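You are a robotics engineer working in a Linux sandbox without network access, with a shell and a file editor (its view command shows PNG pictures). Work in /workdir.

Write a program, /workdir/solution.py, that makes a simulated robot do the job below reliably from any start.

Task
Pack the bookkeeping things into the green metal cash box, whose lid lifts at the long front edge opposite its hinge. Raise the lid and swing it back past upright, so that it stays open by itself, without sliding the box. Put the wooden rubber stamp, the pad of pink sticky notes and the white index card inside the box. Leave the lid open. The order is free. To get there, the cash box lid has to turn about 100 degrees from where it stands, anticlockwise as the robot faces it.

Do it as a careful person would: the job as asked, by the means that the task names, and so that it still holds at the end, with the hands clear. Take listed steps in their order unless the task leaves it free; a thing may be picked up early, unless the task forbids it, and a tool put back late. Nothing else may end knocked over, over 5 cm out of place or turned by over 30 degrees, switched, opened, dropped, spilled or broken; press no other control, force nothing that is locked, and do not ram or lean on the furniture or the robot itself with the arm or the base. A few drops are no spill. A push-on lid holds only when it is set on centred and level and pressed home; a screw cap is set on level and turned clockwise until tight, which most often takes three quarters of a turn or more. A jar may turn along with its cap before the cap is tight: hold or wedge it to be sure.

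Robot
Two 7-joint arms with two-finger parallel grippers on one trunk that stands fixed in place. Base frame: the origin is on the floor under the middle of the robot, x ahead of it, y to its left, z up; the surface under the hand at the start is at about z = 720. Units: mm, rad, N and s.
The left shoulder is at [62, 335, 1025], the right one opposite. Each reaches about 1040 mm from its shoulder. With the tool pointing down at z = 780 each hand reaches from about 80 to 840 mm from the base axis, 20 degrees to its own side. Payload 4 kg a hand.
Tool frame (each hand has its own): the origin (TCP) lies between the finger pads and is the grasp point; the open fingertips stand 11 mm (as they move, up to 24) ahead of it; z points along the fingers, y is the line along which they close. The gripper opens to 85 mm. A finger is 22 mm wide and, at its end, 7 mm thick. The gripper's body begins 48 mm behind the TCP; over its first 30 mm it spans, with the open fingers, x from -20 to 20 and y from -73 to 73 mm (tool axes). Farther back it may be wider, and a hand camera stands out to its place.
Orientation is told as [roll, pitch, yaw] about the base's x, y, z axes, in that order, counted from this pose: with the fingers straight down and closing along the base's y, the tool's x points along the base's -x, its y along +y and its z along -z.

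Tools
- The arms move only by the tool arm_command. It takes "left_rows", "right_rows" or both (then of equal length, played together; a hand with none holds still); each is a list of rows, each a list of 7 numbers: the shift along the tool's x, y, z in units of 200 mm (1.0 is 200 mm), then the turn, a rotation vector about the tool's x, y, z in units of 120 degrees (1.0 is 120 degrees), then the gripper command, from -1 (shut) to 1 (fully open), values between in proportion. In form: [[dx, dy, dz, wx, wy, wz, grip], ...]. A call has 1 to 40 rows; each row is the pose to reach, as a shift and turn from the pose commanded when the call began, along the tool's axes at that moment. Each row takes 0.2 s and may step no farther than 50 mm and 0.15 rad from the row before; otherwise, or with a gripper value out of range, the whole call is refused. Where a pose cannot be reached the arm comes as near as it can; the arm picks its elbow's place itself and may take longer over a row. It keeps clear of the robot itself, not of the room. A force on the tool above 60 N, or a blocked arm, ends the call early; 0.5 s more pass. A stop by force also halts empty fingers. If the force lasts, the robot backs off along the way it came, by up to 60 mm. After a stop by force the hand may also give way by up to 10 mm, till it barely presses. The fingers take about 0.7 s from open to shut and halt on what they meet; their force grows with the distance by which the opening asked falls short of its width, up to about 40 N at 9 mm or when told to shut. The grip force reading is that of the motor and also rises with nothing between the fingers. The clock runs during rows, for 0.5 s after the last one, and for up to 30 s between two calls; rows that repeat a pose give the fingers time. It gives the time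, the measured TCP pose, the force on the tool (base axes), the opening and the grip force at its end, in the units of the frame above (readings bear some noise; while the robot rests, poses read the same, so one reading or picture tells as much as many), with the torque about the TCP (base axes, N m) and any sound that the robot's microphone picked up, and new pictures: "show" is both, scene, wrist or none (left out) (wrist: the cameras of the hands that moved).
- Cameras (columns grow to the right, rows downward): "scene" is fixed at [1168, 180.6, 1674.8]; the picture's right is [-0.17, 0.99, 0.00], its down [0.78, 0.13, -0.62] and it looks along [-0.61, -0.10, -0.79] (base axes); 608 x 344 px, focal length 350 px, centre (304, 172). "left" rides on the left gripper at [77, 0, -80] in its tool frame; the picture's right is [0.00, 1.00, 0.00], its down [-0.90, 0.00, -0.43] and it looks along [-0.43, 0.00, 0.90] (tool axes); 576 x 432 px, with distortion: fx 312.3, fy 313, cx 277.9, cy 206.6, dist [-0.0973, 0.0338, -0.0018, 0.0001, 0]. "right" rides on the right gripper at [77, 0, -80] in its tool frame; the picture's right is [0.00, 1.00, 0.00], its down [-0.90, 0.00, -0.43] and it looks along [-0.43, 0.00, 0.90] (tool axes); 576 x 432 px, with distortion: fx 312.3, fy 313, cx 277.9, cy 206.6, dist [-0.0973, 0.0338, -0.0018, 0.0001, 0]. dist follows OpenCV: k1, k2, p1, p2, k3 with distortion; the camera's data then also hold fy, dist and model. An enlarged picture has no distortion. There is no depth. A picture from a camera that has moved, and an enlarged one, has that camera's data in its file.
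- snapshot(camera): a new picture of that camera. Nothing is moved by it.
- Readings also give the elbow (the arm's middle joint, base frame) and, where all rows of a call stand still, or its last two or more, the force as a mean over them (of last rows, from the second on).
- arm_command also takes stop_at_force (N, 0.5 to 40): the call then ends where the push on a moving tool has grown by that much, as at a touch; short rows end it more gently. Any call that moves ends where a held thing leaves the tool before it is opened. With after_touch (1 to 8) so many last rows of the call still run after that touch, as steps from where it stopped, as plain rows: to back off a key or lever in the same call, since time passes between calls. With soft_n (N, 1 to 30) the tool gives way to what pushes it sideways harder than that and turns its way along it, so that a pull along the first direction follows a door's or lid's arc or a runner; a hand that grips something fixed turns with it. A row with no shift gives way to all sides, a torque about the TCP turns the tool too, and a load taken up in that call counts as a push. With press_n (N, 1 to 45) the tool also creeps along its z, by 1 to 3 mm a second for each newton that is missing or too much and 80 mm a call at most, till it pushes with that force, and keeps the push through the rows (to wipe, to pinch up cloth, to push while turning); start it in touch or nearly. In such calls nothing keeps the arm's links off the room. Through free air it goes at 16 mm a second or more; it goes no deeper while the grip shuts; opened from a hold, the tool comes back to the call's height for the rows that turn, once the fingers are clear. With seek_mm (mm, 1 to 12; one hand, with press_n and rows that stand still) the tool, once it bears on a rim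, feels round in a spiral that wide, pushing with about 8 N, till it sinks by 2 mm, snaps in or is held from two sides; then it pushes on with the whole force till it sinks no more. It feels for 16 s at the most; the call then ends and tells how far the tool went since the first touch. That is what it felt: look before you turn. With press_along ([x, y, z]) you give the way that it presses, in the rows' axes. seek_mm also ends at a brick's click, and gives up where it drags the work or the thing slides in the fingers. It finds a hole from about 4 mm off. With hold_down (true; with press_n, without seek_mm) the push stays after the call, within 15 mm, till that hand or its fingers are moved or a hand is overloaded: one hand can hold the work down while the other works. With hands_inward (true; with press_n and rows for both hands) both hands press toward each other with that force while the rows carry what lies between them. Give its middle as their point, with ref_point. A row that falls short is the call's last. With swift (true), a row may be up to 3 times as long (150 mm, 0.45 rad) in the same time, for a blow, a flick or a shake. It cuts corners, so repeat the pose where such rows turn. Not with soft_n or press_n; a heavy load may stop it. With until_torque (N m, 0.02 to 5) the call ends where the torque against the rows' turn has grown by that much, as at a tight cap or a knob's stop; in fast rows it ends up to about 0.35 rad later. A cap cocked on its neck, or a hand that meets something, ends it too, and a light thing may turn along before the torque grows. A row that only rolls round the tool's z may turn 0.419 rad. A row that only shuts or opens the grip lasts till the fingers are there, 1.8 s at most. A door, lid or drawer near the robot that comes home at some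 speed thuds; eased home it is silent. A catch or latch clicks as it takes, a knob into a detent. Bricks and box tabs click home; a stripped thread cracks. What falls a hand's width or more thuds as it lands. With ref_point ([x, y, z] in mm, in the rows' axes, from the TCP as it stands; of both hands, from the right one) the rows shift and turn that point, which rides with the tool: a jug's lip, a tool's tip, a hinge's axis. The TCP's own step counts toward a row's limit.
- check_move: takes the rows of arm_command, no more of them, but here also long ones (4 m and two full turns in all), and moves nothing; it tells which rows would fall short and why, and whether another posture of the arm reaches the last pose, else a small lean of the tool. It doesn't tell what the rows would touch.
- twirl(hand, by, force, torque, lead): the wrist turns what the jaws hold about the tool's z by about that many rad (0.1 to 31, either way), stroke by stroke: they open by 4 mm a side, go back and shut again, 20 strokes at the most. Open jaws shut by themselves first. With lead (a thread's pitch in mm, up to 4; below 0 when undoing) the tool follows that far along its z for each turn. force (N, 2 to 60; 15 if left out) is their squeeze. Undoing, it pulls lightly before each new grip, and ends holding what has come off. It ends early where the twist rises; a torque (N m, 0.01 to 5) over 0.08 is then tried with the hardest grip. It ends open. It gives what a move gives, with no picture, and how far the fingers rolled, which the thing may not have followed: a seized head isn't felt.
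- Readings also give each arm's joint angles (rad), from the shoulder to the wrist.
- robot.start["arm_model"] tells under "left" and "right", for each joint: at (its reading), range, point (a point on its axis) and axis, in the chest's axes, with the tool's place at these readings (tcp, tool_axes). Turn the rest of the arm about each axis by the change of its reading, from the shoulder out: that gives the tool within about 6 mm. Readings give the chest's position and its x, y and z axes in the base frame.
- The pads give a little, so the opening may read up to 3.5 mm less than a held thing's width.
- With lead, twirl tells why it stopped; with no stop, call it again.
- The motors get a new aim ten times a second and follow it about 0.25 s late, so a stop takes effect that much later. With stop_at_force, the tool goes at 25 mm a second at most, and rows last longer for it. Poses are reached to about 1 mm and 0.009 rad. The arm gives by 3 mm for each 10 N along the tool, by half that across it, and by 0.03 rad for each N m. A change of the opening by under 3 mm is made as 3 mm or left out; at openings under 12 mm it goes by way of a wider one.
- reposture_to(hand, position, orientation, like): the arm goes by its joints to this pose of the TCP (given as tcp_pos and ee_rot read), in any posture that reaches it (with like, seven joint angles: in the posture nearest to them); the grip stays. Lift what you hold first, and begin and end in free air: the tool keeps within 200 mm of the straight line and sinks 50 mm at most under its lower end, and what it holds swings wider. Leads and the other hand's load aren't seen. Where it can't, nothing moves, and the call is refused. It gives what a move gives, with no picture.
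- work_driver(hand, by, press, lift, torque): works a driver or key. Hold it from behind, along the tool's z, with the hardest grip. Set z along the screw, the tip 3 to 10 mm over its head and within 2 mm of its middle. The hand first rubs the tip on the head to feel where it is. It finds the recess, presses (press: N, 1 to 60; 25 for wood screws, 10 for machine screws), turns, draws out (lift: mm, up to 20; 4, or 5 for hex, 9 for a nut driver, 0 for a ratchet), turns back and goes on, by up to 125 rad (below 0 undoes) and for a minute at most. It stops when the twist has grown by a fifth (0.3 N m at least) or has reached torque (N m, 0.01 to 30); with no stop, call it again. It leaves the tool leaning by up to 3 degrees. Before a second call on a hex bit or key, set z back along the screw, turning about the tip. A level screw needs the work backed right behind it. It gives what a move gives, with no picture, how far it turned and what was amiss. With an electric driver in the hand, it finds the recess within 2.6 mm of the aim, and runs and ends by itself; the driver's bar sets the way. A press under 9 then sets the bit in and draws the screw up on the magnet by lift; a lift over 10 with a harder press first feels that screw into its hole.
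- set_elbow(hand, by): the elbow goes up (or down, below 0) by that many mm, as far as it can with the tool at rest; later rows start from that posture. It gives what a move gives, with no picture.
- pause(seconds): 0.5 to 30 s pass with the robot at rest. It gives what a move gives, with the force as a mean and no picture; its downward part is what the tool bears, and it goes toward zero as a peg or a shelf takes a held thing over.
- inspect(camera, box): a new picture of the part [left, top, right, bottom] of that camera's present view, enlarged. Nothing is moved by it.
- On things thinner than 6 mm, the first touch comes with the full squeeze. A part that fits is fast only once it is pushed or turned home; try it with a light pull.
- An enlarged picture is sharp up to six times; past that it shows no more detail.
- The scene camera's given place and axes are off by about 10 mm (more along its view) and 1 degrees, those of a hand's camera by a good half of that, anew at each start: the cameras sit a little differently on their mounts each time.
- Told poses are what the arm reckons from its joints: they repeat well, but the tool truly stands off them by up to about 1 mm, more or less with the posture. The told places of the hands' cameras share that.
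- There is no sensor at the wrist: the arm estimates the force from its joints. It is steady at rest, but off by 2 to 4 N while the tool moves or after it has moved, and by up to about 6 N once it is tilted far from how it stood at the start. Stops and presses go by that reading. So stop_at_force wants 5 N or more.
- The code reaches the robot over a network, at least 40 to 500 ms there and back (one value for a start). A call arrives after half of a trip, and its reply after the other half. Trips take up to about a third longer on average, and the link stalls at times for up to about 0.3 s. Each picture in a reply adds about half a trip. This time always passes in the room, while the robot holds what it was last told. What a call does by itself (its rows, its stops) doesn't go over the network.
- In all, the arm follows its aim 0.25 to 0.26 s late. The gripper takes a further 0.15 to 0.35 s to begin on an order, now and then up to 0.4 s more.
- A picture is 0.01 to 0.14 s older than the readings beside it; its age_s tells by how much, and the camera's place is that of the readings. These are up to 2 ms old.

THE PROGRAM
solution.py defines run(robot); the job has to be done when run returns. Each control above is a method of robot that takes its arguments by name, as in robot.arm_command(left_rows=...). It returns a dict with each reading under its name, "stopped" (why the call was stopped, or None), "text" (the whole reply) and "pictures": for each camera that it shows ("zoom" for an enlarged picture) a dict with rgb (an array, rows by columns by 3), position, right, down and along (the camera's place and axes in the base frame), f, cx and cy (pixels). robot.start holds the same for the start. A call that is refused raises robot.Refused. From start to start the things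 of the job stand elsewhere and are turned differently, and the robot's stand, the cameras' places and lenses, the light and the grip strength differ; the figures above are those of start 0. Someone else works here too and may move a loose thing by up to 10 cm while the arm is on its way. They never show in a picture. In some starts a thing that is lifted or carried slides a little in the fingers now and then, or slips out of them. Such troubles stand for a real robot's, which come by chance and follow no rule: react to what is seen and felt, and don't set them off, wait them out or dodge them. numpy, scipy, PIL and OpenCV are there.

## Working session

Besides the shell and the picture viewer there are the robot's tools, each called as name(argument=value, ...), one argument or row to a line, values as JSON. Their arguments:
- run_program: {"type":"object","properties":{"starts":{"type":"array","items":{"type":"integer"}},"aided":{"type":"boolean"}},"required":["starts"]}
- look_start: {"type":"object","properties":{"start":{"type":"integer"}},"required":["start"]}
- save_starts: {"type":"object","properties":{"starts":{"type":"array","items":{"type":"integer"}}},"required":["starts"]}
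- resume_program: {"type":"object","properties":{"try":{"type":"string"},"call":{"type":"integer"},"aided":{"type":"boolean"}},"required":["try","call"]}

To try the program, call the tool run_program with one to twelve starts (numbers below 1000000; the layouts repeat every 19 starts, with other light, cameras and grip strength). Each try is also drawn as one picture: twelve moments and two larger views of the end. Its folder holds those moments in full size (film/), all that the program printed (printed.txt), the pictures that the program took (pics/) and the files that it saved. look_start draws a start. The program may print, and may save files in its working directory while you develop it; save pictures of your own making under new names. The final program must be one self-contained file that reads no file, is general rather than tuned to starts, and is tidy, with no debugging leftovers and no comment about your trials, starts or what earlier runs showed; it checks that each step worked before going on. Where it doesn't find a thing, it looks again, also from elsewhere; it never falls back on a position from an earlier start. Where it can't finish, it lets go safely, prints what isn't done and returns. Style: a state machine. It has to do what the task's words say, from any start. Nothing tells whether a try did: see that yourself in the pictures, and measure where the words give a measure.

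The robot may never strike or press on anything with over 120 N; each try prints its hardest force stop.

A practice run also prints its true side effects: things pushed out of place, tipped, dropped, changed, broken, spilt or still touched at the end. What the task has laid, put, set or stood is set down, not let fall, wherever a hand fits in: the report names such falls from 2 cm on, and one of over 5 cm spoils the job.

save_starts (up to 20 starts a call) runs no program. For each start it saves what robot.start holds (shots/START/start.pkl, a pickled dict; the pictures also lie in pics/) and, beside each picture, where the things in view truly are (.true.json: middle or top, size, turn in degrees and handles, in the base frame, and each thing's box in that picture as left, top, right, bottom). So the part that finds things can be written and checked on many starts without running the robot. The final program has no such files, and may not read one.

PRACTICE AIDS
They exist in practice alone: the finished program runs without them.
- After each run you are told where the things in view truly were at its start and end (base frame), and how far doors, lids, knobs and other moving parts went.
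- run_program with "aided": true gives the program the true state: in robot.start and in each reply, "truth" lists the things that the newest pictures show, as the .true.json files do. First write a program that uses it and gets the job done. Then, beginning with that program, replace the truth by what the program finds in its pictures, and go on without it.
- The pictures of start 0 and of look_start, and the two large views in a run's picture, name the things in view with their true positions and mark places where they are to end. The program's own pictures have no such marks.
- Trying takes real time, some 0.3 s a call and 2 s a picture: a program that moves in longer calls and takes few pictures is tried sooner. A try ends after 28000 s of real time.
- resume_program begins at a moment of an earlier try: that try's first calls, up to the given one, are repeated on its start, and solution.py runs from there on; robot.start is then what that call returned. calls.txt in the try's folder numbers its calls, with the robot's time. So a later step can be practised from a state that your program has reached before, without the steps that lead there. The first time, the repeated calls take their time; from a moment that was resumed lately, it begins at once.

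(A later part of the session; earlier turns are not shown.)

View /workdir/runs/055_start6007/film.png

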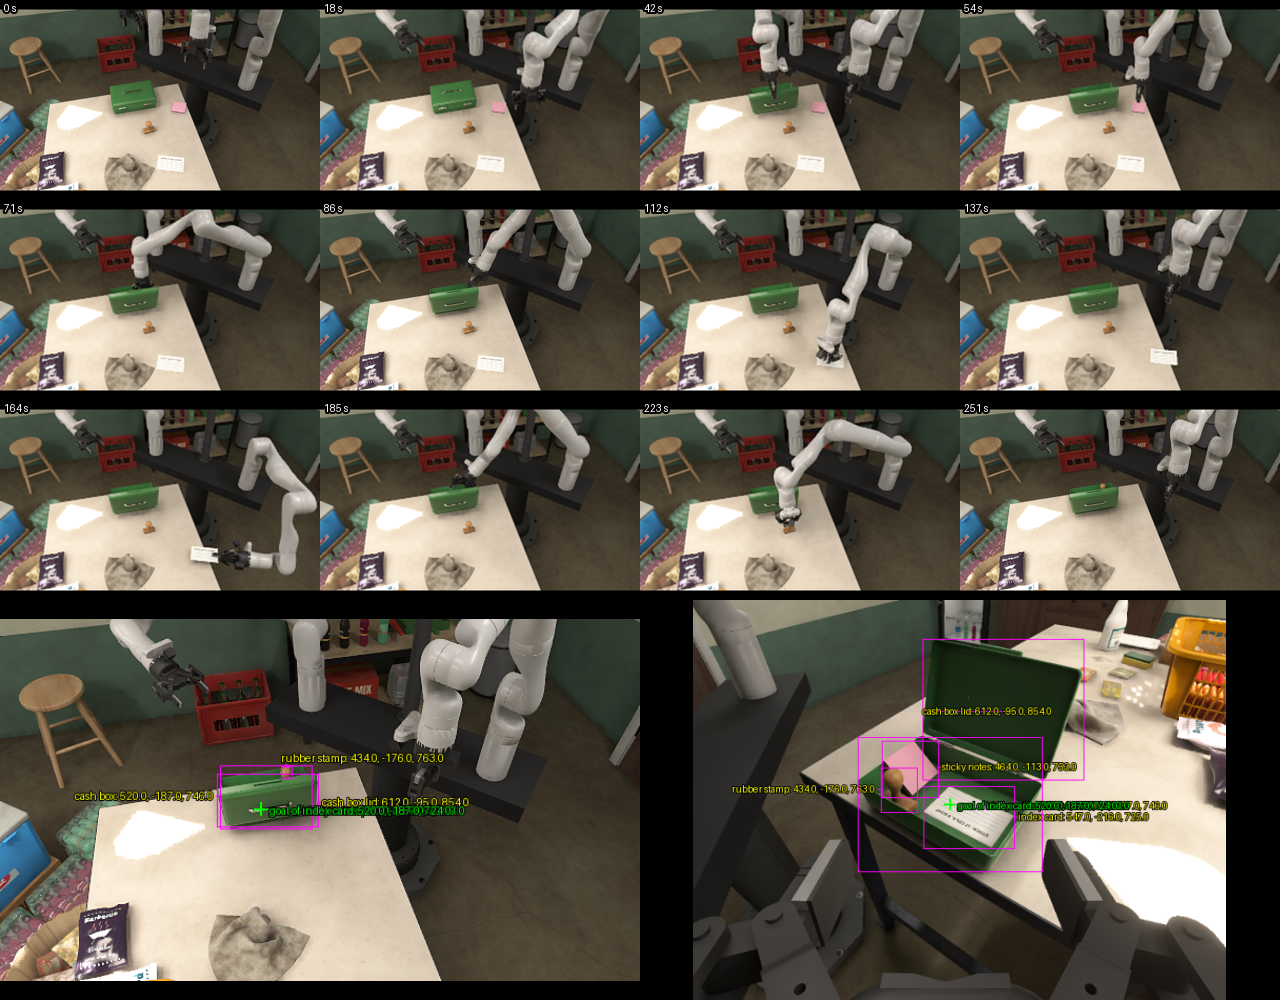

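View /workdir/runs/055_start6003/film.png

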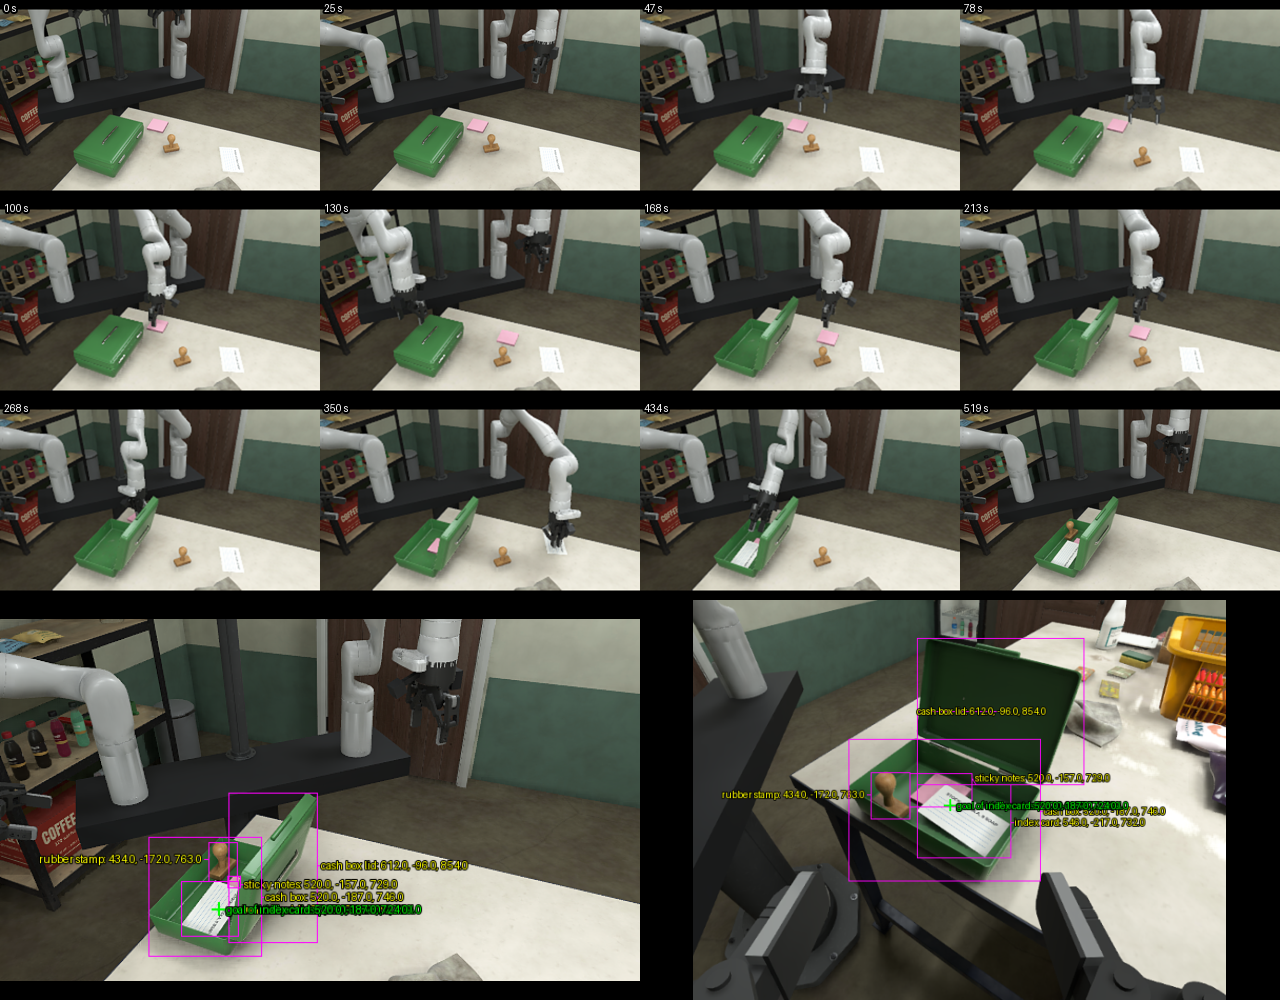

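```bash
cd /workdir && cat src/p5_job.py
```

```text
# ---------------------------------------------------------------- the job

ORDER = (PAD, CARD, STAMP)
MOST_TRIES = 8
SWEEP = [(520, 60), (700, 160), (800, 320), (720, -60), (880, 120), (420, -60)]
UPRIGHT_POSTURE = (0.3, 0.4, 0.2, 1.55, -0.1, 1.25, 1.5)
LEVEL_POSTURE = (-0.7, 0.9, 0.2, 1.85, 1.5, -1.7, 1.15)


class Packer:
    """The state machine. Each state does one step, checks it, and gives the next state."""

    def __init__(self, robot):
        self.robot = robot
        self.left, self.right = Arm(robot, "left"), Arm(robot, "right")
        self.scene = Scene()
        self.tries = Counter()
        self.thing = None
        self.grip = self.seen_grip = None
        self.parking = None
        self.taken, self.fallen = set(), set()
        self.hand_is_level = False

    def run(self):
        state = self.choose
        while state:
            try:
                state = state()
            except (Trouble, self.robot.Refused) as trouble:
                print(f"{state.__name__}: {trouble}")
                if not self.may_try("recover", 5 * MOST_TRIES):
                    state = self.report
                else:
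                    state = self.choose if state == self.recover and self.grip is None else self.recover

    # ---- states

    def choose(self):
        scene = self.scene
        self.parking = None
        if scene.box is None:
            return self.find_box if self.may_try("box") else self.report
        if scene.edge is None:
            return self.survey if self.may_try("survey") else self.report
        if scene.lid_angle < LID_STAYS:
            for self.thing in (STAMP, PAD):
                if hinders_lid(self.left, scene, self.thing) and self.may_try(("park", self.thing)):
                    return self.find_parking
            return self.open_lid if self.may_try("lid") else self.finish
        for self.thing in ORDER:
            if not scene.holds(self.thing) and self.may_try(self.thing):
                return self.locate
        return self.review if self.may_try("review", 3) else self.finish

    def find_box(self):
        for arm in (self.left, self.right):
            arm.unflip_shoulder()
        rough = next(filter(None, map(see_box, self.views_for_box())), None)
        if rough is None:
            raise Trouble("the box was not found")
        self.measure_box(rough[0])
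        self.watch_box()
        return self.choose

    def survey(self):
        """Finds the things that may be in the lid's way, and the table's edge."""
        scene = self.scene
        spot = scene.box.out((190, 110, 0))
        self.travel(self.left, Pose(spot + UP * (140 + 30 * self.tries["survey"]), attitude(yaw_of(scene.box) + np.pi)))
        view = self.left.look()
        for name in (PAD, STAMP):
            seen = see_thing(view, name, spot, 400)
            if seen:
                scene.things[name] = seen[0]
            else:
                self.find(name)
        rough = see_table_edge(view, spot) or see_table_edge(self.scene_view(), spot)
        if rough is not None:
            spot = rough.out((0, -150, 0))
            scene.edge = see_table_edge(self.look_at(spot, WIDE_LOOK), spot)
        if scene.edge is None:
            raise Trouble("the table's edge was not found")
        return self.choose

    def find_parking(self):
        scene = self.scene
        if CARD not in scene.things:
            self.find(CARD)
        for spot in scene.box.out([(300, 130, 0), (40, 215, 0)]):
            view = self.look_at(spot, WIDE_LOOK)
            self.parking = (self.parking or []) + list(parking_spots(self.left, scene.without(self.thing), view))
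        if not self.parking:
            raise Trouble(f"there is no bare place for the {self.thing}")
        return self.locate

    def open_lid(self):
        right, scene = self.right, self.scene
        self.travel(self.left, self.resting_pose())
        self.travel(right, Pose(scene.box.out((-80, 0, 135)), attitude(yaw_of(scene.box) + np.pi / 2)))
        quality, box = track_box(right.look(), scene.box, 0.0)
        if quality < 0.75 or np.linalg.norm(box.place - scene.box.place) > 12:
            box = scene.box
            self.measure_box(box)
            if np.linalg.norm(box.place - scene.box.place) > 6:
                raise Trouble("the box has moved")
        scene.box = box
        radius = 171.8 - wrapped(1.5 * (self.tries["lid"] - 1), 9)
        before, under = (lid_hand(box, 0, r, -12, radians(15), 70, radians(12)) for r in (200, radius))
        right.go(right.pose.shifted(60 * UP))
        right.open_to(70)
        right.go(before.shifted(150 * UP))
        right.go(before)
        right.go(under, 8)
        stopped = right.play(*zip(*lid_stroke(box, radius)))
        right.play(right.line(right.pose, right.pose.backed(52)))
        scene.lid_angle = LID_OPEN
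        if stopped:
            raise Trouble(f"the lid did not follow: {stopped}")
        self.watch_box()
        return self.choose

    def locate(self):
        if not self.find(self.thing):
            raise Trouble(f"the {self.thing} was not found")
        if self.scene.holds(self.thing):
            return self.choose
        return self.slide_card if self.thing == CARD else self.grasp

    def grasp(self):
        """Closes in on the pad or the stamp, looking again on the way, and lifts it."""
        left, scene, name = self.left, self.scene, self.thing
        goal = best_grasp(left, scene, name, self.spots())
        if goal is None:
            if name == PAD:
                return self.slide_pad
            raise Trouble(f"there is no room to take the {name}")
        for distance in (90, 45):
            self.travel(left, goal.backed(distance))
            self.check_place(100, 8)
            goal = cheapest(((angle_between(goal, pose), pose) for _, pose in ranked(grasps(left, scene, name))),
                            f"take the {name}")
        left.open_to(WIDE_OPENING[name])
        left.go(goal.backed(30))
        if left.feel(goal):
            raise Trouble(f"a finger met something beside the {name}")
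        left.open_to(0)
        if not self.still_holds():
            raise Trouble(f"the fingers did not close on the {name}")
        self.grip = goal.inverse() * scene.things[name]
        self.seen_grip = track_held(left.look(), name, left.pose, self.grip) or self.grip
        self.taken.add(name)
        left.go(self.raised(OVER_TABLE), 8)
        return self.set_down

    def set_down(self):
        """Lowers the pad or the stamp till it rests, in the box or on a parking spot, and lets go.

        One that has slid in the fingers is set down beside the box instead, to be taken anew.
        """
        left, scene, name = self.left, self.scene, self.thing
        goal = cheapest([best_set_down(left, scene, name, self.grip, self.spots())], f"set the {name} down")
        if self.parking:
            self.travel(left, goal.shifted(OVER_TABLE * UP))
        else:
            self.carry_to_porch(goal)
            if self.has_slid() and self.may_try(("take anew", name), 3):
                goal = left.pose.shifted(UP * (scene.things[name].place - (left.pose * self.grip).place))
            else:
                self.travel(left, goal.shifted(OVER_FLOOR * UP), SAG[name])
        if not left.feel(goal.shifted(12 * UP), 5):
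            left.feel(goal.shifted(-10 * UP), 2)
        self.check_hold()
        if left.pose.place[2] - goal.place[2] > OVER_FLOOR - 3:
            raise Trouble(f"the {name} met something on its way down")
        scene.things[name] = goal * self.grip
        self.grip = None
        self.fallen.discard(name)
        left.open_to(WIDE_OPENING[name])
        left.go(left.pose.shifted(OVER_RIM * UP), 20)
        return self.check

    def slide_pad(self):
        """Draws the pad out of a corner in which the open fingers have no room."""
        start, end = cheapest(pad_strokes(self.left, self.scene), f"slide the {PAD}")
        self.travel(self.left, start.shifted(60 * UP))
        self.left.open_to(DRAG_OPENING)
        self.draw(start, end)
        return self.choose

    def slide_card(self):
        """Draws the card under the fingertips, stroke by stroke, till nearly half of it overhangs."""
        left, scene = self.left, self.scene
        for name in (STAMP, PAD):
            if hinders_card(left, scene, name) and self.may_try(("park", name)):
                self.thing = name
                return self.find_parking
        for _ in range(10):
            outward, along, _ = card_course(left, scene) @ scene.edge.axes
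            if outward < 5 and abs(along) < 40:
                return self.pinch_card
            start, end = cheapest(card_strokes(left, scene, 110), "slide the card")
            self.travel(left, start.shifted(50 * UP))
            self.check_place(30, 10)
            left.open_to(DRAG_OPENING)
            left.go(start.shifted(8 * UP))
            self.draw(start, end)
        raise Trouble("the card does not slide to the edge")

    def pinch_card(self):
        """Takes the overhanging card by its faces and brings it in over the table."""
        def way_in(pose):
            return [pose.backed(PINCH_RUN).shifted(120 * UP), pose.backed(PINCH_RUN), pose]

        left, scene = self.left, self.scene
        self.level_hand()
        goal = cheapest(card_pinches(left, scene), "take the card", lambda pose: left.reaches(way_in(pose)))
        left.open_to(PINCH_OPENING)
        for pose in way_in(goal)[:2]:
            left.go(pose)
        met_something = left.feel(goal)
        if not met_something:
            left.open_to(0)
        if not self.still_holds():
            left.open_to(PINCH_OPENING)
            for pose in way_in(goal)[1::-1]:
                left.go(pose, 20)
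            raise Trouble("a finger met something beside the card" if met_something else "the fingers missed the card")
        self.grip = left.pose.inverse() * scene.things[CARD]
        self.taken.add(CARD)
        left.go(goal.shifted(22 * UP), 8)
        tilted = turned(-goal.axes[:, 0] * radians(25)) @ goal.axes
        left.go(Pose(goal.place + 80 * UP - 60 * scene.edge.axes[:, 0], tilted), 20)
        return self.lay_card

    def lay_card(self):
        """Stands the card's far edge on the box's floor and lets its near edge down on the lower finger."""
        left, scene = self.left, self.scene
        touch = cheapest(card_lay_downs(left, scene, self.grip), "lay the card down")[0][0]
        self.carry_to_porch(touch)
        self.travel(left, touch.shifted(OVER_RIM * UP), SAG[CARD])
        view = self.right.look().hiding([left.pose.out(part) for part in finger_shape(0)], 4)
        self.grip = track_held(view, CARD, left.pose, self.grip) or self.grip
        steps = cheapest(card_lay_downs(left, scene, self.grip), "lay the card down")
        touch = steps[0][0]
        left.go(touch.shifted(OVER_RIM * UP))
        left.feel(touch, 5)
        self.check_hold()
        if left.pose.place[2] - touch.place[2] > 15:
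            raise Trouble("the card met something on its way down")
        laid = scene.box.into((touch * self.grip).place)
        scene.things[CARD] = Pose(scene.box.out((*laid[:2], BOX_FLOOR)), scene.box.axes)
        self.grip = None
        self.fallen.discard(CARD)
        left.follow(*zip(*steps))
        left.go(left.pose.backed(25).shifted(10 * UP), 10)
        left.go(left.pose.shifted(OVER_RIM * UP), 20)
        self.stand_hand_up()
        return self.check

    def check(self):
        if not self.find(self.thing):
            raise Trouble(f"the {self.thing} is not where it was left")
        return self.choose

    def review(self):
        """Looks once more at all that should be in the box, and at the lid."""
        scene = self.scene
        view = self.look_at(scene.box.place, WIDE_LOOK)
        for name in ORDER:
            if scene.holds(name) and self.glimpse_in_box(view, name) is None:
                self.find(name)
        self.travel(self.left, self.resting_pose())
        self.watch_box()
        return self.choose if self.undone() else self.finish

    def recover(self):
        """Backs off from a step that failed. What is still held is put down; else the work is chosen anew."""
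        left, scene, name = self.left, self.scene, self.thing
        left.reading = self.right.reading = self.robot.pause(seconds=1)
        if self.grip is not None and self.still_holds():
            if not self.may_try(("put", name), 3):
                return self.put_back
            left.play(left.line(left.pose, self.raised(30), 15))
            return self.lay_card if name == CARD else self.set_down
        slipped = self.grip is not None
        if slipped:
            scene.things[name] = flat_pose((*middle_of(name, left.pose * self.grip)[:2], 0), TABLE)
            self.fallen.add(name)
            self.grip = None
        if left.pose.place[2] < TABLE + 130:
            may_pinch = left.read("opening") > DRAG_OPENING + 5 and name in (PAD, STAMP)
            left.open_to(WIDE_OPENING[name] if may_pinch else max(left.asked_opening, DRAG_OPENING))
            left.play(left.line(left.pose, self.raised(90), 20))
        self.stand_hand_up()
        if scene.box is not None:
            self.travel(left, self.resting_pose())
            self.watch_box()
        return self.check if slipped else self.choose

    def put_back(self):
        """Sets what cannot be packed down where it was taken from."""
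        left, scene, name = self.left, self.scene, self.thing
        goal = scene.things[name] * self.grip.inverse()
        self.travel(left, goal.shifted(OVER_RIM * UP))
        left.feel(goal)
        self.grip = None
        left.open_to(PINCH_OPENING if name == CARD else WIDE_OPENING[name])
        left.go(left.pose.backed(PINCH_RUN), 20)
        return self.recover

    def finish(self):
        self.travel(self.left, self.resting_pose())
        self.travel(self.right, self.watching_pose())
        return self.report

    def report(self):
        """Lets go of what is still held, once it rests on something, and tells how far the job has got."""
        if self.grip is not None:
            self.grip = None
            self.left.feel(self.left.pose.shifted(-300 * UP), 5)
            self.left.open_to(WIDE_OPENING[self.thing])
            self.left.play(self.left.line(self.left.pose, self.left.pose.shifted(OVER_RIM * UP)))
        undone = self.undone()
        print("Not done: " + "; ".join(undone) if undone else "The lid is open and all three things are in the box.")
        for name in ORDER:
            if name in self.fallen and self.scene.holds(name):
                print(f"The {name} was not set down: it slipped out of the fingers and fell into the box.")
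        return None

    # ---- keeping track

    def may_try(self, what, most=MOST_TRIES):
        self.tries[what] += 1
        return self.tries[what] <= most

    def undone(self):
        lid = ["the lid is not open"] if self.scene.lid_angle < LID_STAYS else []
        return lid + [f"the {name} was not seen in the box" for name in ORDER if not self.scene.holds(name)]

    def spots(self):
        return self.parking or list(box_spots(self.scene, self.thing))

    def still_holds(self):
        opening = self.left.read("opening")
        return opening > 1 and abs(opening - GRIP_WIDTH[self.thing]) < 8

    def check_hold(self):
        if not self.still_holds():
            raise Trouble(f"the {self.thing} has slipped out")

    def has_slid(self):
        """Looks whether the held thing has moved since the fingers closed on it."""
        left, name, before = self.left, self.thing, self.seen_grip
        now = track_held(left.look(), name, left.pose, before) or before
        shift = np.linalg.norm(middle_of(name, now) - middle_of(name, before))
        return shift > 3.5 or angle_between(now, before) > radians(8)

    # ---- getting about

    def watching_pose(self):
        toward = yaw_of(self.scene.box) + radians(35)
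        return Pose(self.scene.box.place - 280 * heading(toward) + 250 * UP, attitude(toward, radians(72), toward))

    def resting_pose(self):
        return Pose(self.left.shoulder + (440, -70, -20), attitude(radians(-90)))

    def left_balls(self):
        if self.grip is None:
            return hand_balls(self.left.asked_opening)
        return np.vstack([hand_balls(GRIP_WIDTH[self.thing]), thing_balls(self.thing, self.grip)])

    def raised(self, height):
        """The left hand's pose at a greater height: straight up, or back along the fingers if that is more open."""
        start, others = self.left.pose, self.scene.without(self.thing)
        goals = [start.shifted(height * UP), start.backed(height / max(-start.axes[2, 2], 0.7))]
        return max(goals, key=lambda goal: min(others.room(self.left_balls(), self.left.line(start, goal, 10)), 6))

    def travel(self, arm, goal, sag=0.0):
        """Takes a hand to a pose, clear of all that is known: with what it holds, or else opening on the way.

        Room is left for a held thing to hang lower by sag.
        """
        name = self.thing
        if arm is self.left and self.grip is not None:
            balls = np.vstack([self.left_balls(), thing_balls(name, self.grip.shifted(-sag * UP @ goal.axes))])
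            arm.follow(self.scene.without(name).route(arm, goal, balls, middle_of(name, self.grip)))
            self.check_hold()
        elif arm.miss(goal) > 3 or arm.asked_opening != OPEN:
            poses = self.scene.route(arm, goal, hand_balls(OPEN))
            poses += poses[-1:] * (0 if arm.asked_opening == OPEN else 3)
            arm.follow(poses, [OPEN] * len(poses))

    def carry_to_porch(self, goal):
        """Carries a thing low over the table to the box's left end, and makes sure that the box is still there."""
        for _, porch in ranked(porches(self.left, self.scene, self.thing, self.grip, goal))[:1]:
            self.travel(self.left, porch)
        if self.watch_box():
            raise Trouble("the box has moved")

    def draw(self, start, end):
        """Sets the fingertips on a flat thing, draws it along a stroke, and looks where it has got to."""
        left, scene, name = self.left, self.scene, self.thing
        if not left.feel(start.shifted(-16 * UP), 2):
            raise Trouble(f"the fingers did not touch the {name}")
        end = Pose(at_height(end.place, left.pose.place[2]), end.axes)
        left.play(left.line(left.pose, end, 3), press_n=14, press_along=(-UP @ end.axes).tolist())
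        left.play(left.line(left.pose, left.pose.shifted(50 * UP), 10))
        scene.things[name] = scene.things[name].shifted(0.9 * level(end.place - start.place))
        if not self.find(name):
            raise Trouble(f"the {name} went out of sight")

    def level_hand(self):
        """Brings the left arm into the posture in which its fingers lie level and point at the table."""
        toward = radians(-45)
        self.travel(self.left, self.resting_pose())
        self.left.reposture(Pose(self.left.shoulder + (540, 95, -25), attitude(toward - np.pi / 2, np.pi / 2, toward)),
                            LEVEL_POSTURE)
        self.hand_is_level = True

    def stand_hand_up(self):
        """Brings a level left hand back into the arm's upright posture, high beside the table."""
        if self.hand_is_level:
            left, rest = self.left, self.resting_pose()
            self.travel(left, Pose(rest.place + (100, 0, 0), left.pose.axes))
            left.reposture(rest, UPRIGHT_POSTURE)
            self.hand_is_level = False

    # ---- looking

    def scene_view(self):
        return View(self.robot.snapshot(camera="scene")["pictures"]["scene"])

    def views_for_box(self):
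        yield self.right.look()
        yield self.scene_view()
        yield self.left.look()
        for spot in ((480, -200), (600, -350), (600, -50)):
            self.travel(self.right, Pose(at_height(spot, TABLE + 330), attitude(np.pi)))
            yield self.right.look()

    def measure_box(self, rough):
        """Finds the box and its lid anew, from above a rough pose and clear of a left hand that waits beside it."""
        right, place = self.right, rough.out((0, 0 if self.grip is None else -100, 300))
        for twist in (right.twist(right.pose), yaw_of(rough) + radians(170)):
            self.travel(right, Pose(place, attitude(twist)))
        seen = see_box(right.look())
        if seen is None:
            raise Trouble("the box is not where it seemed to be")
        self.scene.box, self.scene.lid_angle = seen

    def watch_box(self):
        """Looks at the box and its lid from where the right hand waits. Tells whether they have changed."""
        scene, before = self.scene, self.scene.lid_angle
        self.travel(self.right, self.watching_pose())
        view = self.right.look().hiding([self.left.pose.out(corners((-50, 115), (-75, 75), (25, -320)))])
        lid_angle = see_lid(view, scene.box)
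        if lid_angle is None:
            return False
        scene.lid_angle = lid_angle
        quality, box = track_box(view, scene.box, lid_angle)
        moved = quality < 0.6 or np.linalg.norm(box.place - scene.box.place) > 18 \
            or angle_between(box, scene.box) > radians(4)
        if moved:
            self.measure_box(scene.box)
            self.travel(self.right, self.watching_pose())
        return moved or scene.lid_angle != before

    def look_at(self, spot, distance, fruitless=()):
        self.travel(self.left, cheapest(viewpoints(self.left, self.scene, spot, distance, fruitless), "look"))
        return self.left.look()

    def masked(self, view, name, place):
        """The view without the parts in which the box, its lid or another thing may cover a thing at a place."""
        scene = self.scene
        body, *lid = box_shape(scene.box, scene.lid_angle)
        spot, eye = scene.box.into(np.array([place, view.camera.place]))[:, :2]
        beyond = np.abs(spot) > BOX_HALF
        behind_box = beyond.any() and (eye * np.sign(spot) < BOX_HALF)[beyond].all()
        others = [pose.out(part) for other, pose in scene.things.items() for part in SHAPES[other]
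                  if other != name and (name == CARD or other == STAMP)]
        return view.hiding([body] if behind_box else [], 10).hiding(lid + others)

    def check_place(self, half, tolerance):
        """Looks from where the hand is whether the thing still lies where it was found, and notes its pose.

        If this view keeps disagreeing with the close looks that find the thing, those are trusted.
        """
        name = self.thing
        place = self.scene.things[name].place
        seen = see_thing(self.masked(self.left.look(), name, place), name, place, half)
        if seen and np.linalg.norm(seen[0].place - place) < tolerance:
            self.scene.things[name] = seen[0]
        elif self.may_try(("find anew", name), 3):
            raise Trouble(f"the {name} is not where it was")

    def glimpse_in_box(self, view, name):
        """A rough pose for a thing that has been taken up, if its colour shows in the box; or None."""
        box = self.scene.box
        return see_colour_in_box(self.masked(view, name, box.place), name, box) if name in self.taken else None

    def guesses(self, name):
        """Places where a thing may be: where it was, what the scene camera shows, and what wider looks show."""
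        scene = self.scene
        last = scene.things.pop(name, None)
        wide = [at_height(spot, TABLE) for spot in SWEEP]
        if scene.lid_angle > LID_STAYS:
            wide.insert(0, scene.box.place)
        if last is not None:
            yield last.place
            wide.insert(0, last.place)
        for pose in see_thing(self.scene_view(), name, at_height((680, 130), TABLE), 330)[:2]:
            yield pose.place
        for spot in wide:
            view = self.look_at(spot, WIDE_LOOK)
            seen = see_thing(view, name, spot, 220)[:2] or filter(None, [self.glimpse_in_box(view, name)])
            for pose in seen:
                yield pose.place

    def find(self, name):
        """Tries each guess with a close look, and notes the thing's pose. Tells whether it was found."""
        scene, fruitless = self.scene, []
        for guess in self.guesses(name):
            for _ in range(2):
                spot = at_height(guess, TABLE + (40 if name == STAMP else 0))
                view = self.masked(self.look_at(spot, CLOSE_LOOK, fruitless), name, guess)
                seen = see_thing(view, name, guess, 110, scene.ground(guess))
                if not seen or np.linalg.norm(level(seen[0].place - guess)) < 50:
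                    break
                guess = seen[0].place
            pose = seen[0] if seen else self.glimpse_in_box(view, name)
            if pose is None and scene.in_box(guess):
                pose = self.glimpse_in_box(self.look_at(scene.box.place, WIDE_LOOK), name)
            if pose is not None:
                scene.things[name] = pose
                if name == CARD and not scene.holds(CARD):
                    self.refine_edge(view, pose.place)
                return True
            fruitless.append(view.tool)
        return False

    def refine_edge(self, view, near):
        """Takes the table's edge from the view that showed the card, so that both share their errors."""
        edge = see_table_edge(view, near)
        if edge is not None and abs(self.scene.inside_edge(edge.place)) < 12 \
                and abs(wrapped(yaw_of(edge) - yaw_of(self.scene.edge))) < radians(3):
            self.scene.edge = edge


def run(robot):
    Packer(robot).run()
```

```bash
cd /workdir && cat runs/055_start6007/calls.txt | sed -n 20,70p | cut -c1-200; ls runs/055_start6007/pics | head -80
```

```text
20 21.5 s check_move
21 25.1 s arm_command
22 25.2 s snapshot
23 26.4 s arm_command
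24 28.0 s arm_command
25 31.0 s arm_command
26 32.4 s arm_command
27 33.8 s arm_command
28 42.3 s arm_command
29 43.7 s arm_command
30 44.6 s arm_command
31 44.8 s check_move
32 48.7 s arm_command
33 48.8 s snapshot
34 49.1 s check_move
35 51.5 s arm_command
36 51.5 s snapshot
37 52.0 s check_move
38 53.8 s arm_command
39 53.8 s snapshot
40 54.2 s check_move
41 55.2 s arm_command
42 55.2 s snapshot
43 56.7 s arm_command
44 57.5 s arm_command
45 59.6 s arm_command
46 61.4 s arm_command
47 61.4 s snapshot
48 62.9 s arm_command
49 63.0 s check_move
50 65.5 s arm_command
51 65.6 s snapshot
52 65.9 s snapshot
53 67.0 s check_move
54 69.5 s arm_command
55 71.1 s pause
56 72.8 s arm_command
57 74.4 s arm_command
58 74.5 s check_move
59 79.5 s arm_command
60 79.5 s snapshot
61 79.9 s check_move
62 84.5 s arm_command
63 85.3 s arm_command
64 85.3 s snapshot
65 86.2 s snapshot
66 88.3 s check_move
67 92.9 s arm_command
68 93.6 s arm_command
69 93.7 s snapshot
70 94.7 s check_move
000_left.json
000_left.png
000_right.json
000_right.png
000_scene.json
000_scene.png
001_right.json
001_right.png
006_right.json
006_right.png
012_right.json
012_right.png
015_left.json
015_left.png
020_left.json
020_left.png
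026_right.json
026_right.png
040_right.json
040_right.png
043_left.json
043_left.png
047_left.json
047_left.png
050_left.json
050_left.png
056_left.json
056_left.png
061_right.json
061_right.png
062_left.json
062_left.png
072_right.json
072_right.png
077_left.json
077_left.png
078_scene.json
078_scene.png
083_left.json
083_left.png
086_left.json
086_left.png
096_left.json
096_left.png
101_left.json
101_left.png
110_left.json
110_left.png
129_right.json
129_right.png
133_right.json
133_right.png
147_left.json
147_left.png
151_left.json
151_left.png
154_left.json
154_left.png
157_left.json
157_left.png
163_left.json
163_left.png
167_right.json
167_right.png
168_left.json
168_left.png
178_left.json
178_left.png
181_left.json
181_left.png
186_right.json
186_right.png
```

```bash
cd /workdir && python3 rv.py 2 055:6007:077 055:6007:083 055:6007:086 055:6007:178 055:6007:181 055:6007:186; cat rv.py; cat src/p4_plans.py
```

```text
import glob,os,pickle,time,sys
exec(''.join(open(f'/workdir/src/{n}.py').read()+'\n' for n in('p1_base','p2_vision','p3_arm','p4_plans')))
from pm import mont,lab
np.set_printoptions(precision=1,suppress=True,linewidth=220)
def snaps(run,s):
    d=f'/workdir/runs/{run}_start{s}'
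    pk=sorted(glob.glob(d+'/v*.pkl'),key=lambda f:int(os.path.basename(f)[1:-4])); pn=sorted((f for f in glob.glob(d+'/pics/*.png') if not os.path.basename(f).startswith('000')),key=lambda f:int(os.path.basename(f).split('_')[0]))
    return {int(os.path.basename(a)[1:-4]):(a,b) for a,b in zip(pk,pn)}
def load_view(run,s,n):
    a,b=snaps(run,s)[n]; d=pickle.load(open(a,'rb')); d['pic']['rgb']=cv2.imread(b)[...,::-1].copy(); cam=b.split('_')[-1][:-4]
    P=d['P']; P['thing']=P['thing'] and P['thing'].replace('sticky notes',PAD); f=lambda p:None if p is None else Pose(*p)
    sc=Scene(f(P['box']),P['lid'],f(P['edge']),{k.replace('sticky notes',PAD):f(v) for k,v in P['things'].items()})
    e=P['mount'].get(cam); v=View(d['pic'],np.zeros(6) if e is None else e,d['w']); v.d=d; v.cam=cam
    return v,sc
def draw(v,parts,im=None,col=(255,0,0)):
    im=v.rgb.copy() if im is None else im
    w,n=outline(v,parts)
    for p in w@v.pixels(np.vstack(parts)): cv2.circle(im,tuple(np.round(p).astype(int).tolist()),1,col,-1)
    return im
if __name__=='__main__' and sys.argv[0].endswith('rv.py'):
    cols=int(sys.argv[1]); ims=[]
    for a in sys.argv[2:]:
        run,s,ns=a.split(':')
        for n in ns.split(','): ims.append(lab(load_view(run,s,int(n))[0].rgb,f'{s}#{n}'))
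    mont(ims,cols,'a',min(1,1800/cols/576))
# ---------------------------------------------------------------- planning

CLOSE_LOOK, WIDE_LOOK = 130.0, 260.0
GRIP_WIDTH = {PAD: 2 * PAD_HALF, STAMP: 2 * KNOB_RADIUS, CARD: 2.0}
WIDE_OPENING = {PAD: OPEN, STAMP: 60.0, CARD: 70.0}
SLOTS = {PAD: (20, 30), STAMP: (-45, 75)}
OVER_TABLE, OVER_FLOOR, OVER_RIM = 16.0, 27.0, 67.0
SAG = {PAD: 0.0, STAMP: 12.0, CARD: 6.0}
DRAG_OPENING, PINCH_OPENING = 16.0, 30.0
CARD_INSIDE_EDGE, CARD_FROM_SHOULDER, PINCH_RUN = 12.0, 240.0, 80.0
CARRY_TILT = radians(62)


def strain(arm, scene, balls, poses):
    """What it costs that poses come near to things or to the end of the reach; infinite if too near."""
    reach = min(map(arm.spare_reach, poses))
    room = scene.room(balls, poses) if reach > 0 else 0
    return max(0, 18 - room) * 1.5 + max(0, 15 - reach) / 2 if room > 3 else np.inf


def twisting(arm, pose):
    """What it costs to twist an upright left hand to a pose; infinite beyond the wrist's range."""
    twist = arm.twist(pose)
    within = radians(-150) < twist - bearing(pose.backed(WRIST_BACK).place - arm.shoulder) < radians(100)
    return 1.5 * abs(twist - arm.twist(arm.pose)) if within else np.inf


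def cheapest(options, what, allowed=lambda choice: True):
    for _, choice in ranked(options):
        if allowed(choice):
            return choice
    raise Trouble(f"there is no room to {what}")


def viewpoints(arm, scene, spot, distance, fruitless):
    """Poses from which the left hand's camera sees a spot, best turned away from those that showed nothing."""
    away = bearing(spot - arm.shoulder)
    camera = CAMERA_MOUNT.place
    sight = [(*(camera + ((0, 0, distance) - camera) * share), 8) for share in np.linspace(0.2, 0.65, 7)]
    balls = np.vstack([hand_balls(OPEN), sight])
    for twist, lean in itertools.product(radians(np.arange(-135, 91, 45)), radians([0, 12, 24, 36])):
        pose = Pose(spot, attitude(away + twist, lean, away)).backed(distance)
        slant = 1 + (pose.axes @ CAMERA_MOUNT.axes)[2, 2]
        repeats = sum(angle_between(pose, other) < 1 for other in fruitless)
        yield strain(arm, scene, balls, [pose]) + twisting(arm, pose) + 30 * slant + 15 * repeats, pose


def grasps(arm, scene, name):
    """Poses in which the left hand closes on the pad's sides or on the stamp's knob."""
    thing, others = scene.things[name], scene.without(name)
    tip = fingertip(GRIP_WIDTH[name])
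    if name == PAD:
        point, twists = thing.place, yaw_of(thing) + radians(np.arange(0, 360, 90))
    elif thing.axes[2, 2] > 0.9:
        point, twists = thing.out((0, 0, KNOB_HEIGHT)), radians(np.arange(0, 360, 22.5))
    else:
        point, twists = thing.out((0, 0, KNOB_HEIGHT - 6)), bearing(thing.axes[:, 2]) + radians([0, 180])
    for twist, lean in itertools.product(twists, radians([0, -12, 12, -24, 24, -36, 36])):
        pose = Pose(point, attitude(twist, lean, twist)).backed(tip - 8 if name == PAD else 6)
        lowest = pose.out([(-11, 0, tip), (11, 0, tip)])[:, 2].min()
        pose = pose.shifted(UP * max(0, TABLE + 1.2 - lowest))
        way_in = [pose.backed(distance) for distance in (0, 30, 60, 90)]
        yield strain(arm, others, hand_balls(WIDE_OPENING[name]), way_in) + twisting(arm, pose) + 30 * abs(lean), pose


def best_set_down(arm, scene, name, grip, spots, limit=np.inf):
    """(cost, pose) in which the left hand sets a thing down as it rested before, at one of (cost, spot, yaws)."""
    rested, others = scene.things[name], scene.without(name)
    balls = np.vstack([hand_balls(WIDE_OPENING[name]), thing_balls(name, grip)])
    best = (np.inf, None)
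    for cost, spot, yaws in sorted(spots, key=lambda option: option[0]):
        if cost >= min(limit, best[0]):
            break
        for yaw in yaws:
            thing = Pose((0, 0, 0), yawed(yaw - yaw_of(rested)) @ rested.axes)
            place = spot - level(middle_of(name, thing)) + UP * (rested.place[2] - TABLE)
            pose = thing.shifted(place) * grip.inverse()
            total = cost + twisting(arm, pose)
            if total < best[0]:
                total += strain(arm, others, balls, [pose.shifted(UP * z) for z in (0, 22, 45, OVER_RIM)])
                best = min(best, (total, pose), key=lambda option: option[0])
    return best


def best_grasp(arm, scene, name, spots):
    """The grasp that costs least together with setting the thing down; or None."""
    least, choice = np.inf, None
    for cost, pose in ranked(grasps(arm, scene, name)):
        if cost < least - 2:
            cost += best_set_down(arm, scene, name, pose.inverse() * scene.things[name], spots, least - cost)[0]
            if cost < least:
                least, choice = cost, pose
    return choice


def porches(arm, scene, name, grip, goal):
    """Low poses beside the box's left end, from which a thing rises to cross the rim toward a goal in the box."""
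    balls = np.vstack([hand_balls(0 if name == CARD else WIDE_OPENING[name]), thing_balls(name, grip)])
    axes = goal.axes
    if name == CARD:
        axes = turned(scene.box.axes[:, 0] * (CARRY_TILT - np.arcsin(-axes[2, 2]))) @ axes
    height = OVER_TABLE - (thing_balls(name, grip)[:, :3] @ axes[2]).min()
    for x, y in itertools.product((0, 20, 40), range(160, 260, 10)):
        pose = Pose(scene.box.out((x, y, height)), axes)
        yield strain(arm, scene.without(name), balls, [pose, pose.shifted(OVER_RIM * UP)]) + y / 5 + x / 20, pose


def box_spots(scene, name):
    """Places on the box's floor, best near a thing's slot and off the card."""
    yaws = yaw_of(scene.box) + radians(np.arange(0, 360, 90))
    for x, y in itertools.product(range(-50, 51, 10), range(-80, 101, 10)):
        spot = scene.box.out((x, y, BOX_FLOOR))
        on_card = scene.holds(CARD) and (np.abs(scene.things[CARD].into(spot)[:2]) < CARD_HALF + 32).all()
        yield np.hypot(*np.subtract((x, y), SLOTS[name])) / 4 + 25 * on_card, spot, yaws


def parking_spots(arm, scene, view):
    """Bare places on the table that the lid leaves free, best off the ways of the card and to the box."""
    opened = replace(scene, lid_angle=LID_OPEN)
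    card_way = scene.things[CARD].place + np.linspace(0, card_course(arm, scene), 12) if CARD in scene.things else []
    for x, y in itertools.product(range(-20, 400, 20), range(0, 300, 20)):
        spot = scene.box.out((x, y, 0))
        space = min(opened.room(np.array([[*spot + z * UP, 0] for z in (30, 200)])), scene.inside_edge(spot) + 10)
        if space > 75 and is_bare(view, spot, 52):
            near_card = 170 - min([170, *(np.linalg.norm(place - spot) for place in card_way)])
            yield max(0, 110 - space) / 3 + y / 40 + near_card / 3, spot, radians(np.arange(0, 360, 45))


def hinders_lid(arm, scene, name):
    """Whether the open lid would touch a thing or be in the way of taking it."""
    if name not in scene.things:
        return False
    opened = replace(scene, lid_angle=LID_OPEN)
    now, then = (min(cost for cost, _ in grasps(arm, case, name)) for case in (scene, opened))
    return then > now + 8 or replace(opened, things={}).room(thing_balls(name, scene.things[name])) < 12


def lid_hand(box, angle, radius, height, pitch, opening, lean):
    """The right hand with its lower fingertip at a radius and a height in the lid's own frame."""
    lid = lid_pose(box, angle)
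    axes = lid.axes @ turned([0, pitch, 0]) @ np.array([[0, 0, 1], [1, 0, 0], [0, 1, 0]]) @ turned([0, lean, 0])
    return Pose(lid.out(HINGE + (-radius, 0, height)) - axes @ (0, -opening / 2, fingertip(opening)), axes)


def lid_stroke(box, radius):
    """Poses and openings that lift the tab on the lower finger, then lead the lid between both fingers."""
    for degrees in range(0, 100, 3):
        opening = np.interp(degrees, (50, 65, 85), (70, 56, 42))
        yield lid_hand(box, radians(degrees), np.interp(degrees, (42, 63), (radius, 147)),
                       np.interp(degrees, (0, 42, 63, 80, 100), (0, -1, -12, -4, 0)),
                       radians(np.interp(degrees, (0, 30, 60, 100), (15, 25, 25, -12))),
                       opening, radians(np.interp(degrees, (50, 100), (12, 0)))), opening
    for opening in np.linspace(42, 80, 10):
        yield lid_hand(box, radians(99), 147, 0, radians(-12), opening, 0), opening


def strokes(arm, scene, point, shift, twist):
    """Pairs of poses between which the fingertips, resting on a point, draw it by a shift."""
    for lean in radians([8, 16, 24, 32, 40, -20, -30]):
        axes = attitude(twist, lean, twist)
        start = Pose(point - axes @ (-11 * np.sign(lean), 0, fingertip(DRAG_OPENING)), axes)
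        poses = [start.shifted(shift * share + UP * z) for share in np.linspace(0, 1, 5) for z in (0, 60)]
        yield strain(arm, scene, hand_balls(DRAG_OPENING), poses) + 10 * abs(lean), (start, poses[-2])


def pad_strokes(arm, scene):
    """Strokes that draw a hemmed-in pad to a place where the open fingers fit round it."""
    pad, others = scene.things[PAD], scene.without(PAD)
    balls, ends = thing_balls(PAD, pad.shifted(4 * UP)), []
    for angle, length in itertools.product(radians(np.arange(0, 360, 22.5)), (25, 50, 75, 100)):
        shift = length * heading(yaw_of(scene.box) + angle)
        *on_the_way, at_end = (others.room(balls + (*shift * share, 0)) for share in np.linspace(0, 1, 6))
        if min(on_the_way) > min(5, on_the_way[0] - 1) and at_end > 10 and scene.inside_edge(pad.place + shift) > 60:
            moved = replace(scene, things={**scene.things, PAD: pad.shifted(shift)})
            ends.append((min(cost for cost, _ in grasps(arm, moved, PAD)) + length / 10, shift))
    for (cost, shift), twist in itertools.product(ranked(ends)[:5], radians(np.arange(0, 360, 45))):
        for effort, stroke in strokes(arm, others, pad.place + 22 * unit(shift) + PAD_HEIGHT * UP, shift, twist):
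            yield cost + effort + twisting(arm, stroke[0]), stroke


def card_course(arm, scene):
    """The shift that brings the card to the table's edge, far enough from the trunk for a level hand."""
    card, shoulder = scene.edge.into(np.array([scene.things[CARD].place, arm.shoulder]))
    return scene.edge.axes @ (-CARD_INSIDE_EDGE - card[0], min(0, shoulder[1] - CARD_FROM_SHOULDER - card[1]), 0)


def card_strokes(arm, scene, longest):
    """Strokes that draw the card along its course, best by a spot behind its middle, and stay on the table."""
    card, outward, course = scene.things[CARD].place, scene.edge.axes[:, 0], card_course(arm, scene)
    for ahead, turn in itertools.product((0, 22, 44), radians([0, -45, 45, -90, 90, -135])):
        shift = course * min(1 - ahead / max(course @ outward, 1), longest / np.linalg.norm(course))
        point, twist = card + (ahead - 18) * outward + 1.5 * UP, bearing(card - arm.shoulder) + turn
        if ahead == 0 or shift @ unit(course) > 20:
            for cost, stroke in strokes(arm, scene, point, shift, twist):
                yield cost + ahead * 0.7 + (13 + 3 * abs(turn) + twisting(arm, stroke[0]) if turn else 0), stroke


def hinders_card(arm, scene, name):
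    """Whether a thing on the table stands in the way of the card or of the hand that draws it."""
    if name not in scene.things or scene.holds(name):
        return False
    card, only = scene.things[CARD], Scene(things={name: scene.things[name]})
    way = [Pose(shift + 4 * UP, np.eye(3)) for shift in np.linspace(0, card_course(arm, scene), 12)]
    with_it, clear = (min(cost for cost, _ in card_strokes(arm, case, np.inf)) for case in (scene, scene.without(name)))
    return only.room(thing_balls(CARD, card), way) < 8 or with_it > clear + 12


def pinches_at(arm, scene, slant):
    """Level poses, at a slant to the table's edge, in which the fingers close on the overhanging card's faces."""
    card, edge, tip = scene.things[CARD], scene.edge, fingertip(0)
    face = corners(np.linspace(-10, 10, 6), (0,), tip - np.linspace(1.5, 31.5, 11))
    toward = yaw_of(edge) + np.pi + slant
    for offset in range(-50, 51, 4):
        tips = edge.out((9 + 11 * abs(np.sin(slant)), edge.into(card.place)[1] + offset, 2))
        pose = Pose(tips, attitude(toward - np.pi / 2, np.pi / 2, toward)).backed(tip)
        covered = (np.abs(card.into(pose.out(face))[:, :2]) < CARD_HALF - 1).all(1).mean()
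        from_trunk = np.linalg.norm(level(pose.backed(PINCH_RUN + WRIST_BACK).place - arm.shoulder))
        reach = min(arm.spare_reach(pose), arm.spare_reach(pose.backed(PINCH_RUN)), from_trunk - 170)
        if covered > 0.25 and reach > 0:
            yield 40 * max(0, 0.7 - covered) + abs(pose.into(card.place)[0]) / 5 + max(0, 80 - reach) / 10, pose


def card_pinches(arm, scene):
    """The best pinch at each slant, at a cost that includes laying the card down."""
    for slant in radians(np.arange(-45, 36, 5)):
        for cost, pose in ranked(pinches_at(arm, scene, slant))[:1]:
            for later, _ in ranked(card_lay_downs(arm, scene, pose.inverse() * scene.things[CARD]))[:1]:
                yield cost + later / 2 + 6 * abs(slant), pose


def card_lay_downs(arm, scene, grip):
    """Poses and openings that lay the held card into the right half of the box, from its left end."""
    box, card = scene.box, grip.out(SHAPES[CARD][0])
    square = wrapped(np.arctan2(grip.axes[0, 0], grip.axes[2, 0]), np.pi / 2)
    for swing, skew, x in itertools.product([square, *radians([0, 10, 20, 30])], (0, square), (-10, 0, 10, 20)):
        toward = yaw_of(box) - np.pi / 2 + swing
        axes = attitude(toward - np.pi / 2, np.pi / 2, toward)
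        spread = card @ axes.T @ box.axes
        place = box.out((x - spread[:, 0].mean(), -105 - spread[:, 1].min(), BOX_FLOOR + 3 - spread[:, 2].mean()))
        for cost, steps in lowerings(arm, scene, grip, Pose(place, axes), heading(toward - skew + np.pi / 2)):
            yield cost + 15 * (abs(swing) + abs(swing - square) + abs(skew)) + abs(x) / 10, steps


def lowerings(arm, scene, grip, flat, pivot):
    """Steps that stand the card's far edge on the floor, best at a low tilt, and let its near edge down.

    The hand is tilted about a pivot from the pose in which it would hold the card flat. Let go, the card settles
    on the whole of its far edge; it then has to reach up past the lower fingertip.
    """
    def step(fingertip_place, tilt, opening):
        axes = turned(pivot * tilt) @ flat.axes
        lower_fingertip = (0, -np.sign(axes[2, 1]) * opening / 2, fingertip(opening))
        return Pose(fingertip_place - axes @ lower_fingertip, axes), opening

    def tightness(pose, opening):
        return strain(arm, scene, hand_balls(opening), [pose])

    holding, floor = np.vstack([hand_balls(0), thing_balls(CARD, grip)]), TABLE + BOX_FLOOR
    card, length = grip.out(SHAPES[CARD][0]), 2 * CARD_HALF[np.abs(grip.axes[2, :2]).argmax()]
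    far_corner, starts, ends = card[card[:, 2].argmax()], [], []
    for tilt in radians([26, 32, 38, 44, 50]):
        first = flat.out(far_corner) + turned(pivot * tilt) @ flat.axes @ ((0, 0, fingertip(0)) - far_corner)
        touch, _ = step(first, tilt, 0)
        on_finger, height = length - (first[2] - floor) / np.sin(tilt), (touch * grip).place[2] - floor
        cost = strain(arm, scene, holding, [touch.shifted(UP * z) for z in (0, 30, OVER_RIM)])
        starts.append((cost + 2 * max(0, 14 - on_finger) + max(0, height - 30) ** 2 / 12, (first, tilt, 0)))
    for rest, tilt in itertools.product((14, 24), radians([38, 44, 50])):
        end = at_height(flat.out((0, 0, card[:, 2].min() - 10)), floor + rest), tilt, WIDE_OPENING[CARD]
        ends.append((tightness(*step(*end)) + rest / 2 + 15 * tilt, end))
    for (start_cost, start), (end_cost, end) in itertools.product(ranked(starts)[:3], ranked(ends)[:1]):
        steps = [step(*values) for values in zip(*(np.linspace(a, b, 13) for a, b in zip(start, end)))]
        on_the_way = max(tightness(*middle) for middle in steps[3:12:3])
        yield start_cost + end_cost + max(0, on_the_way - tightness(*steps[-1])) + 10 * abs(end[1] - start[1]), stepsTraceback (most recent call last):
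  File "/workdir/rv.py", line 24, in <module>
    for n in ns.split(','): ims.append(lab(load_view(run,s,int(n))[0].rgb,f'{s}#{n}'))
                                           ~~~~~~~~~^^^^^^^^^^^^^^
  File "/workdir/rv.py", line 10, in load_view
    a,b=snaps(run,s)[n]; d=pickle.load(open(a,'rb')); d['pic']['rgb']=cv2.imread(b)[...,::-1].copy(); cam=b.split('_')[-1][:-4]
        ~~~~~~~~~~~~^^^
KeyError: 77
```

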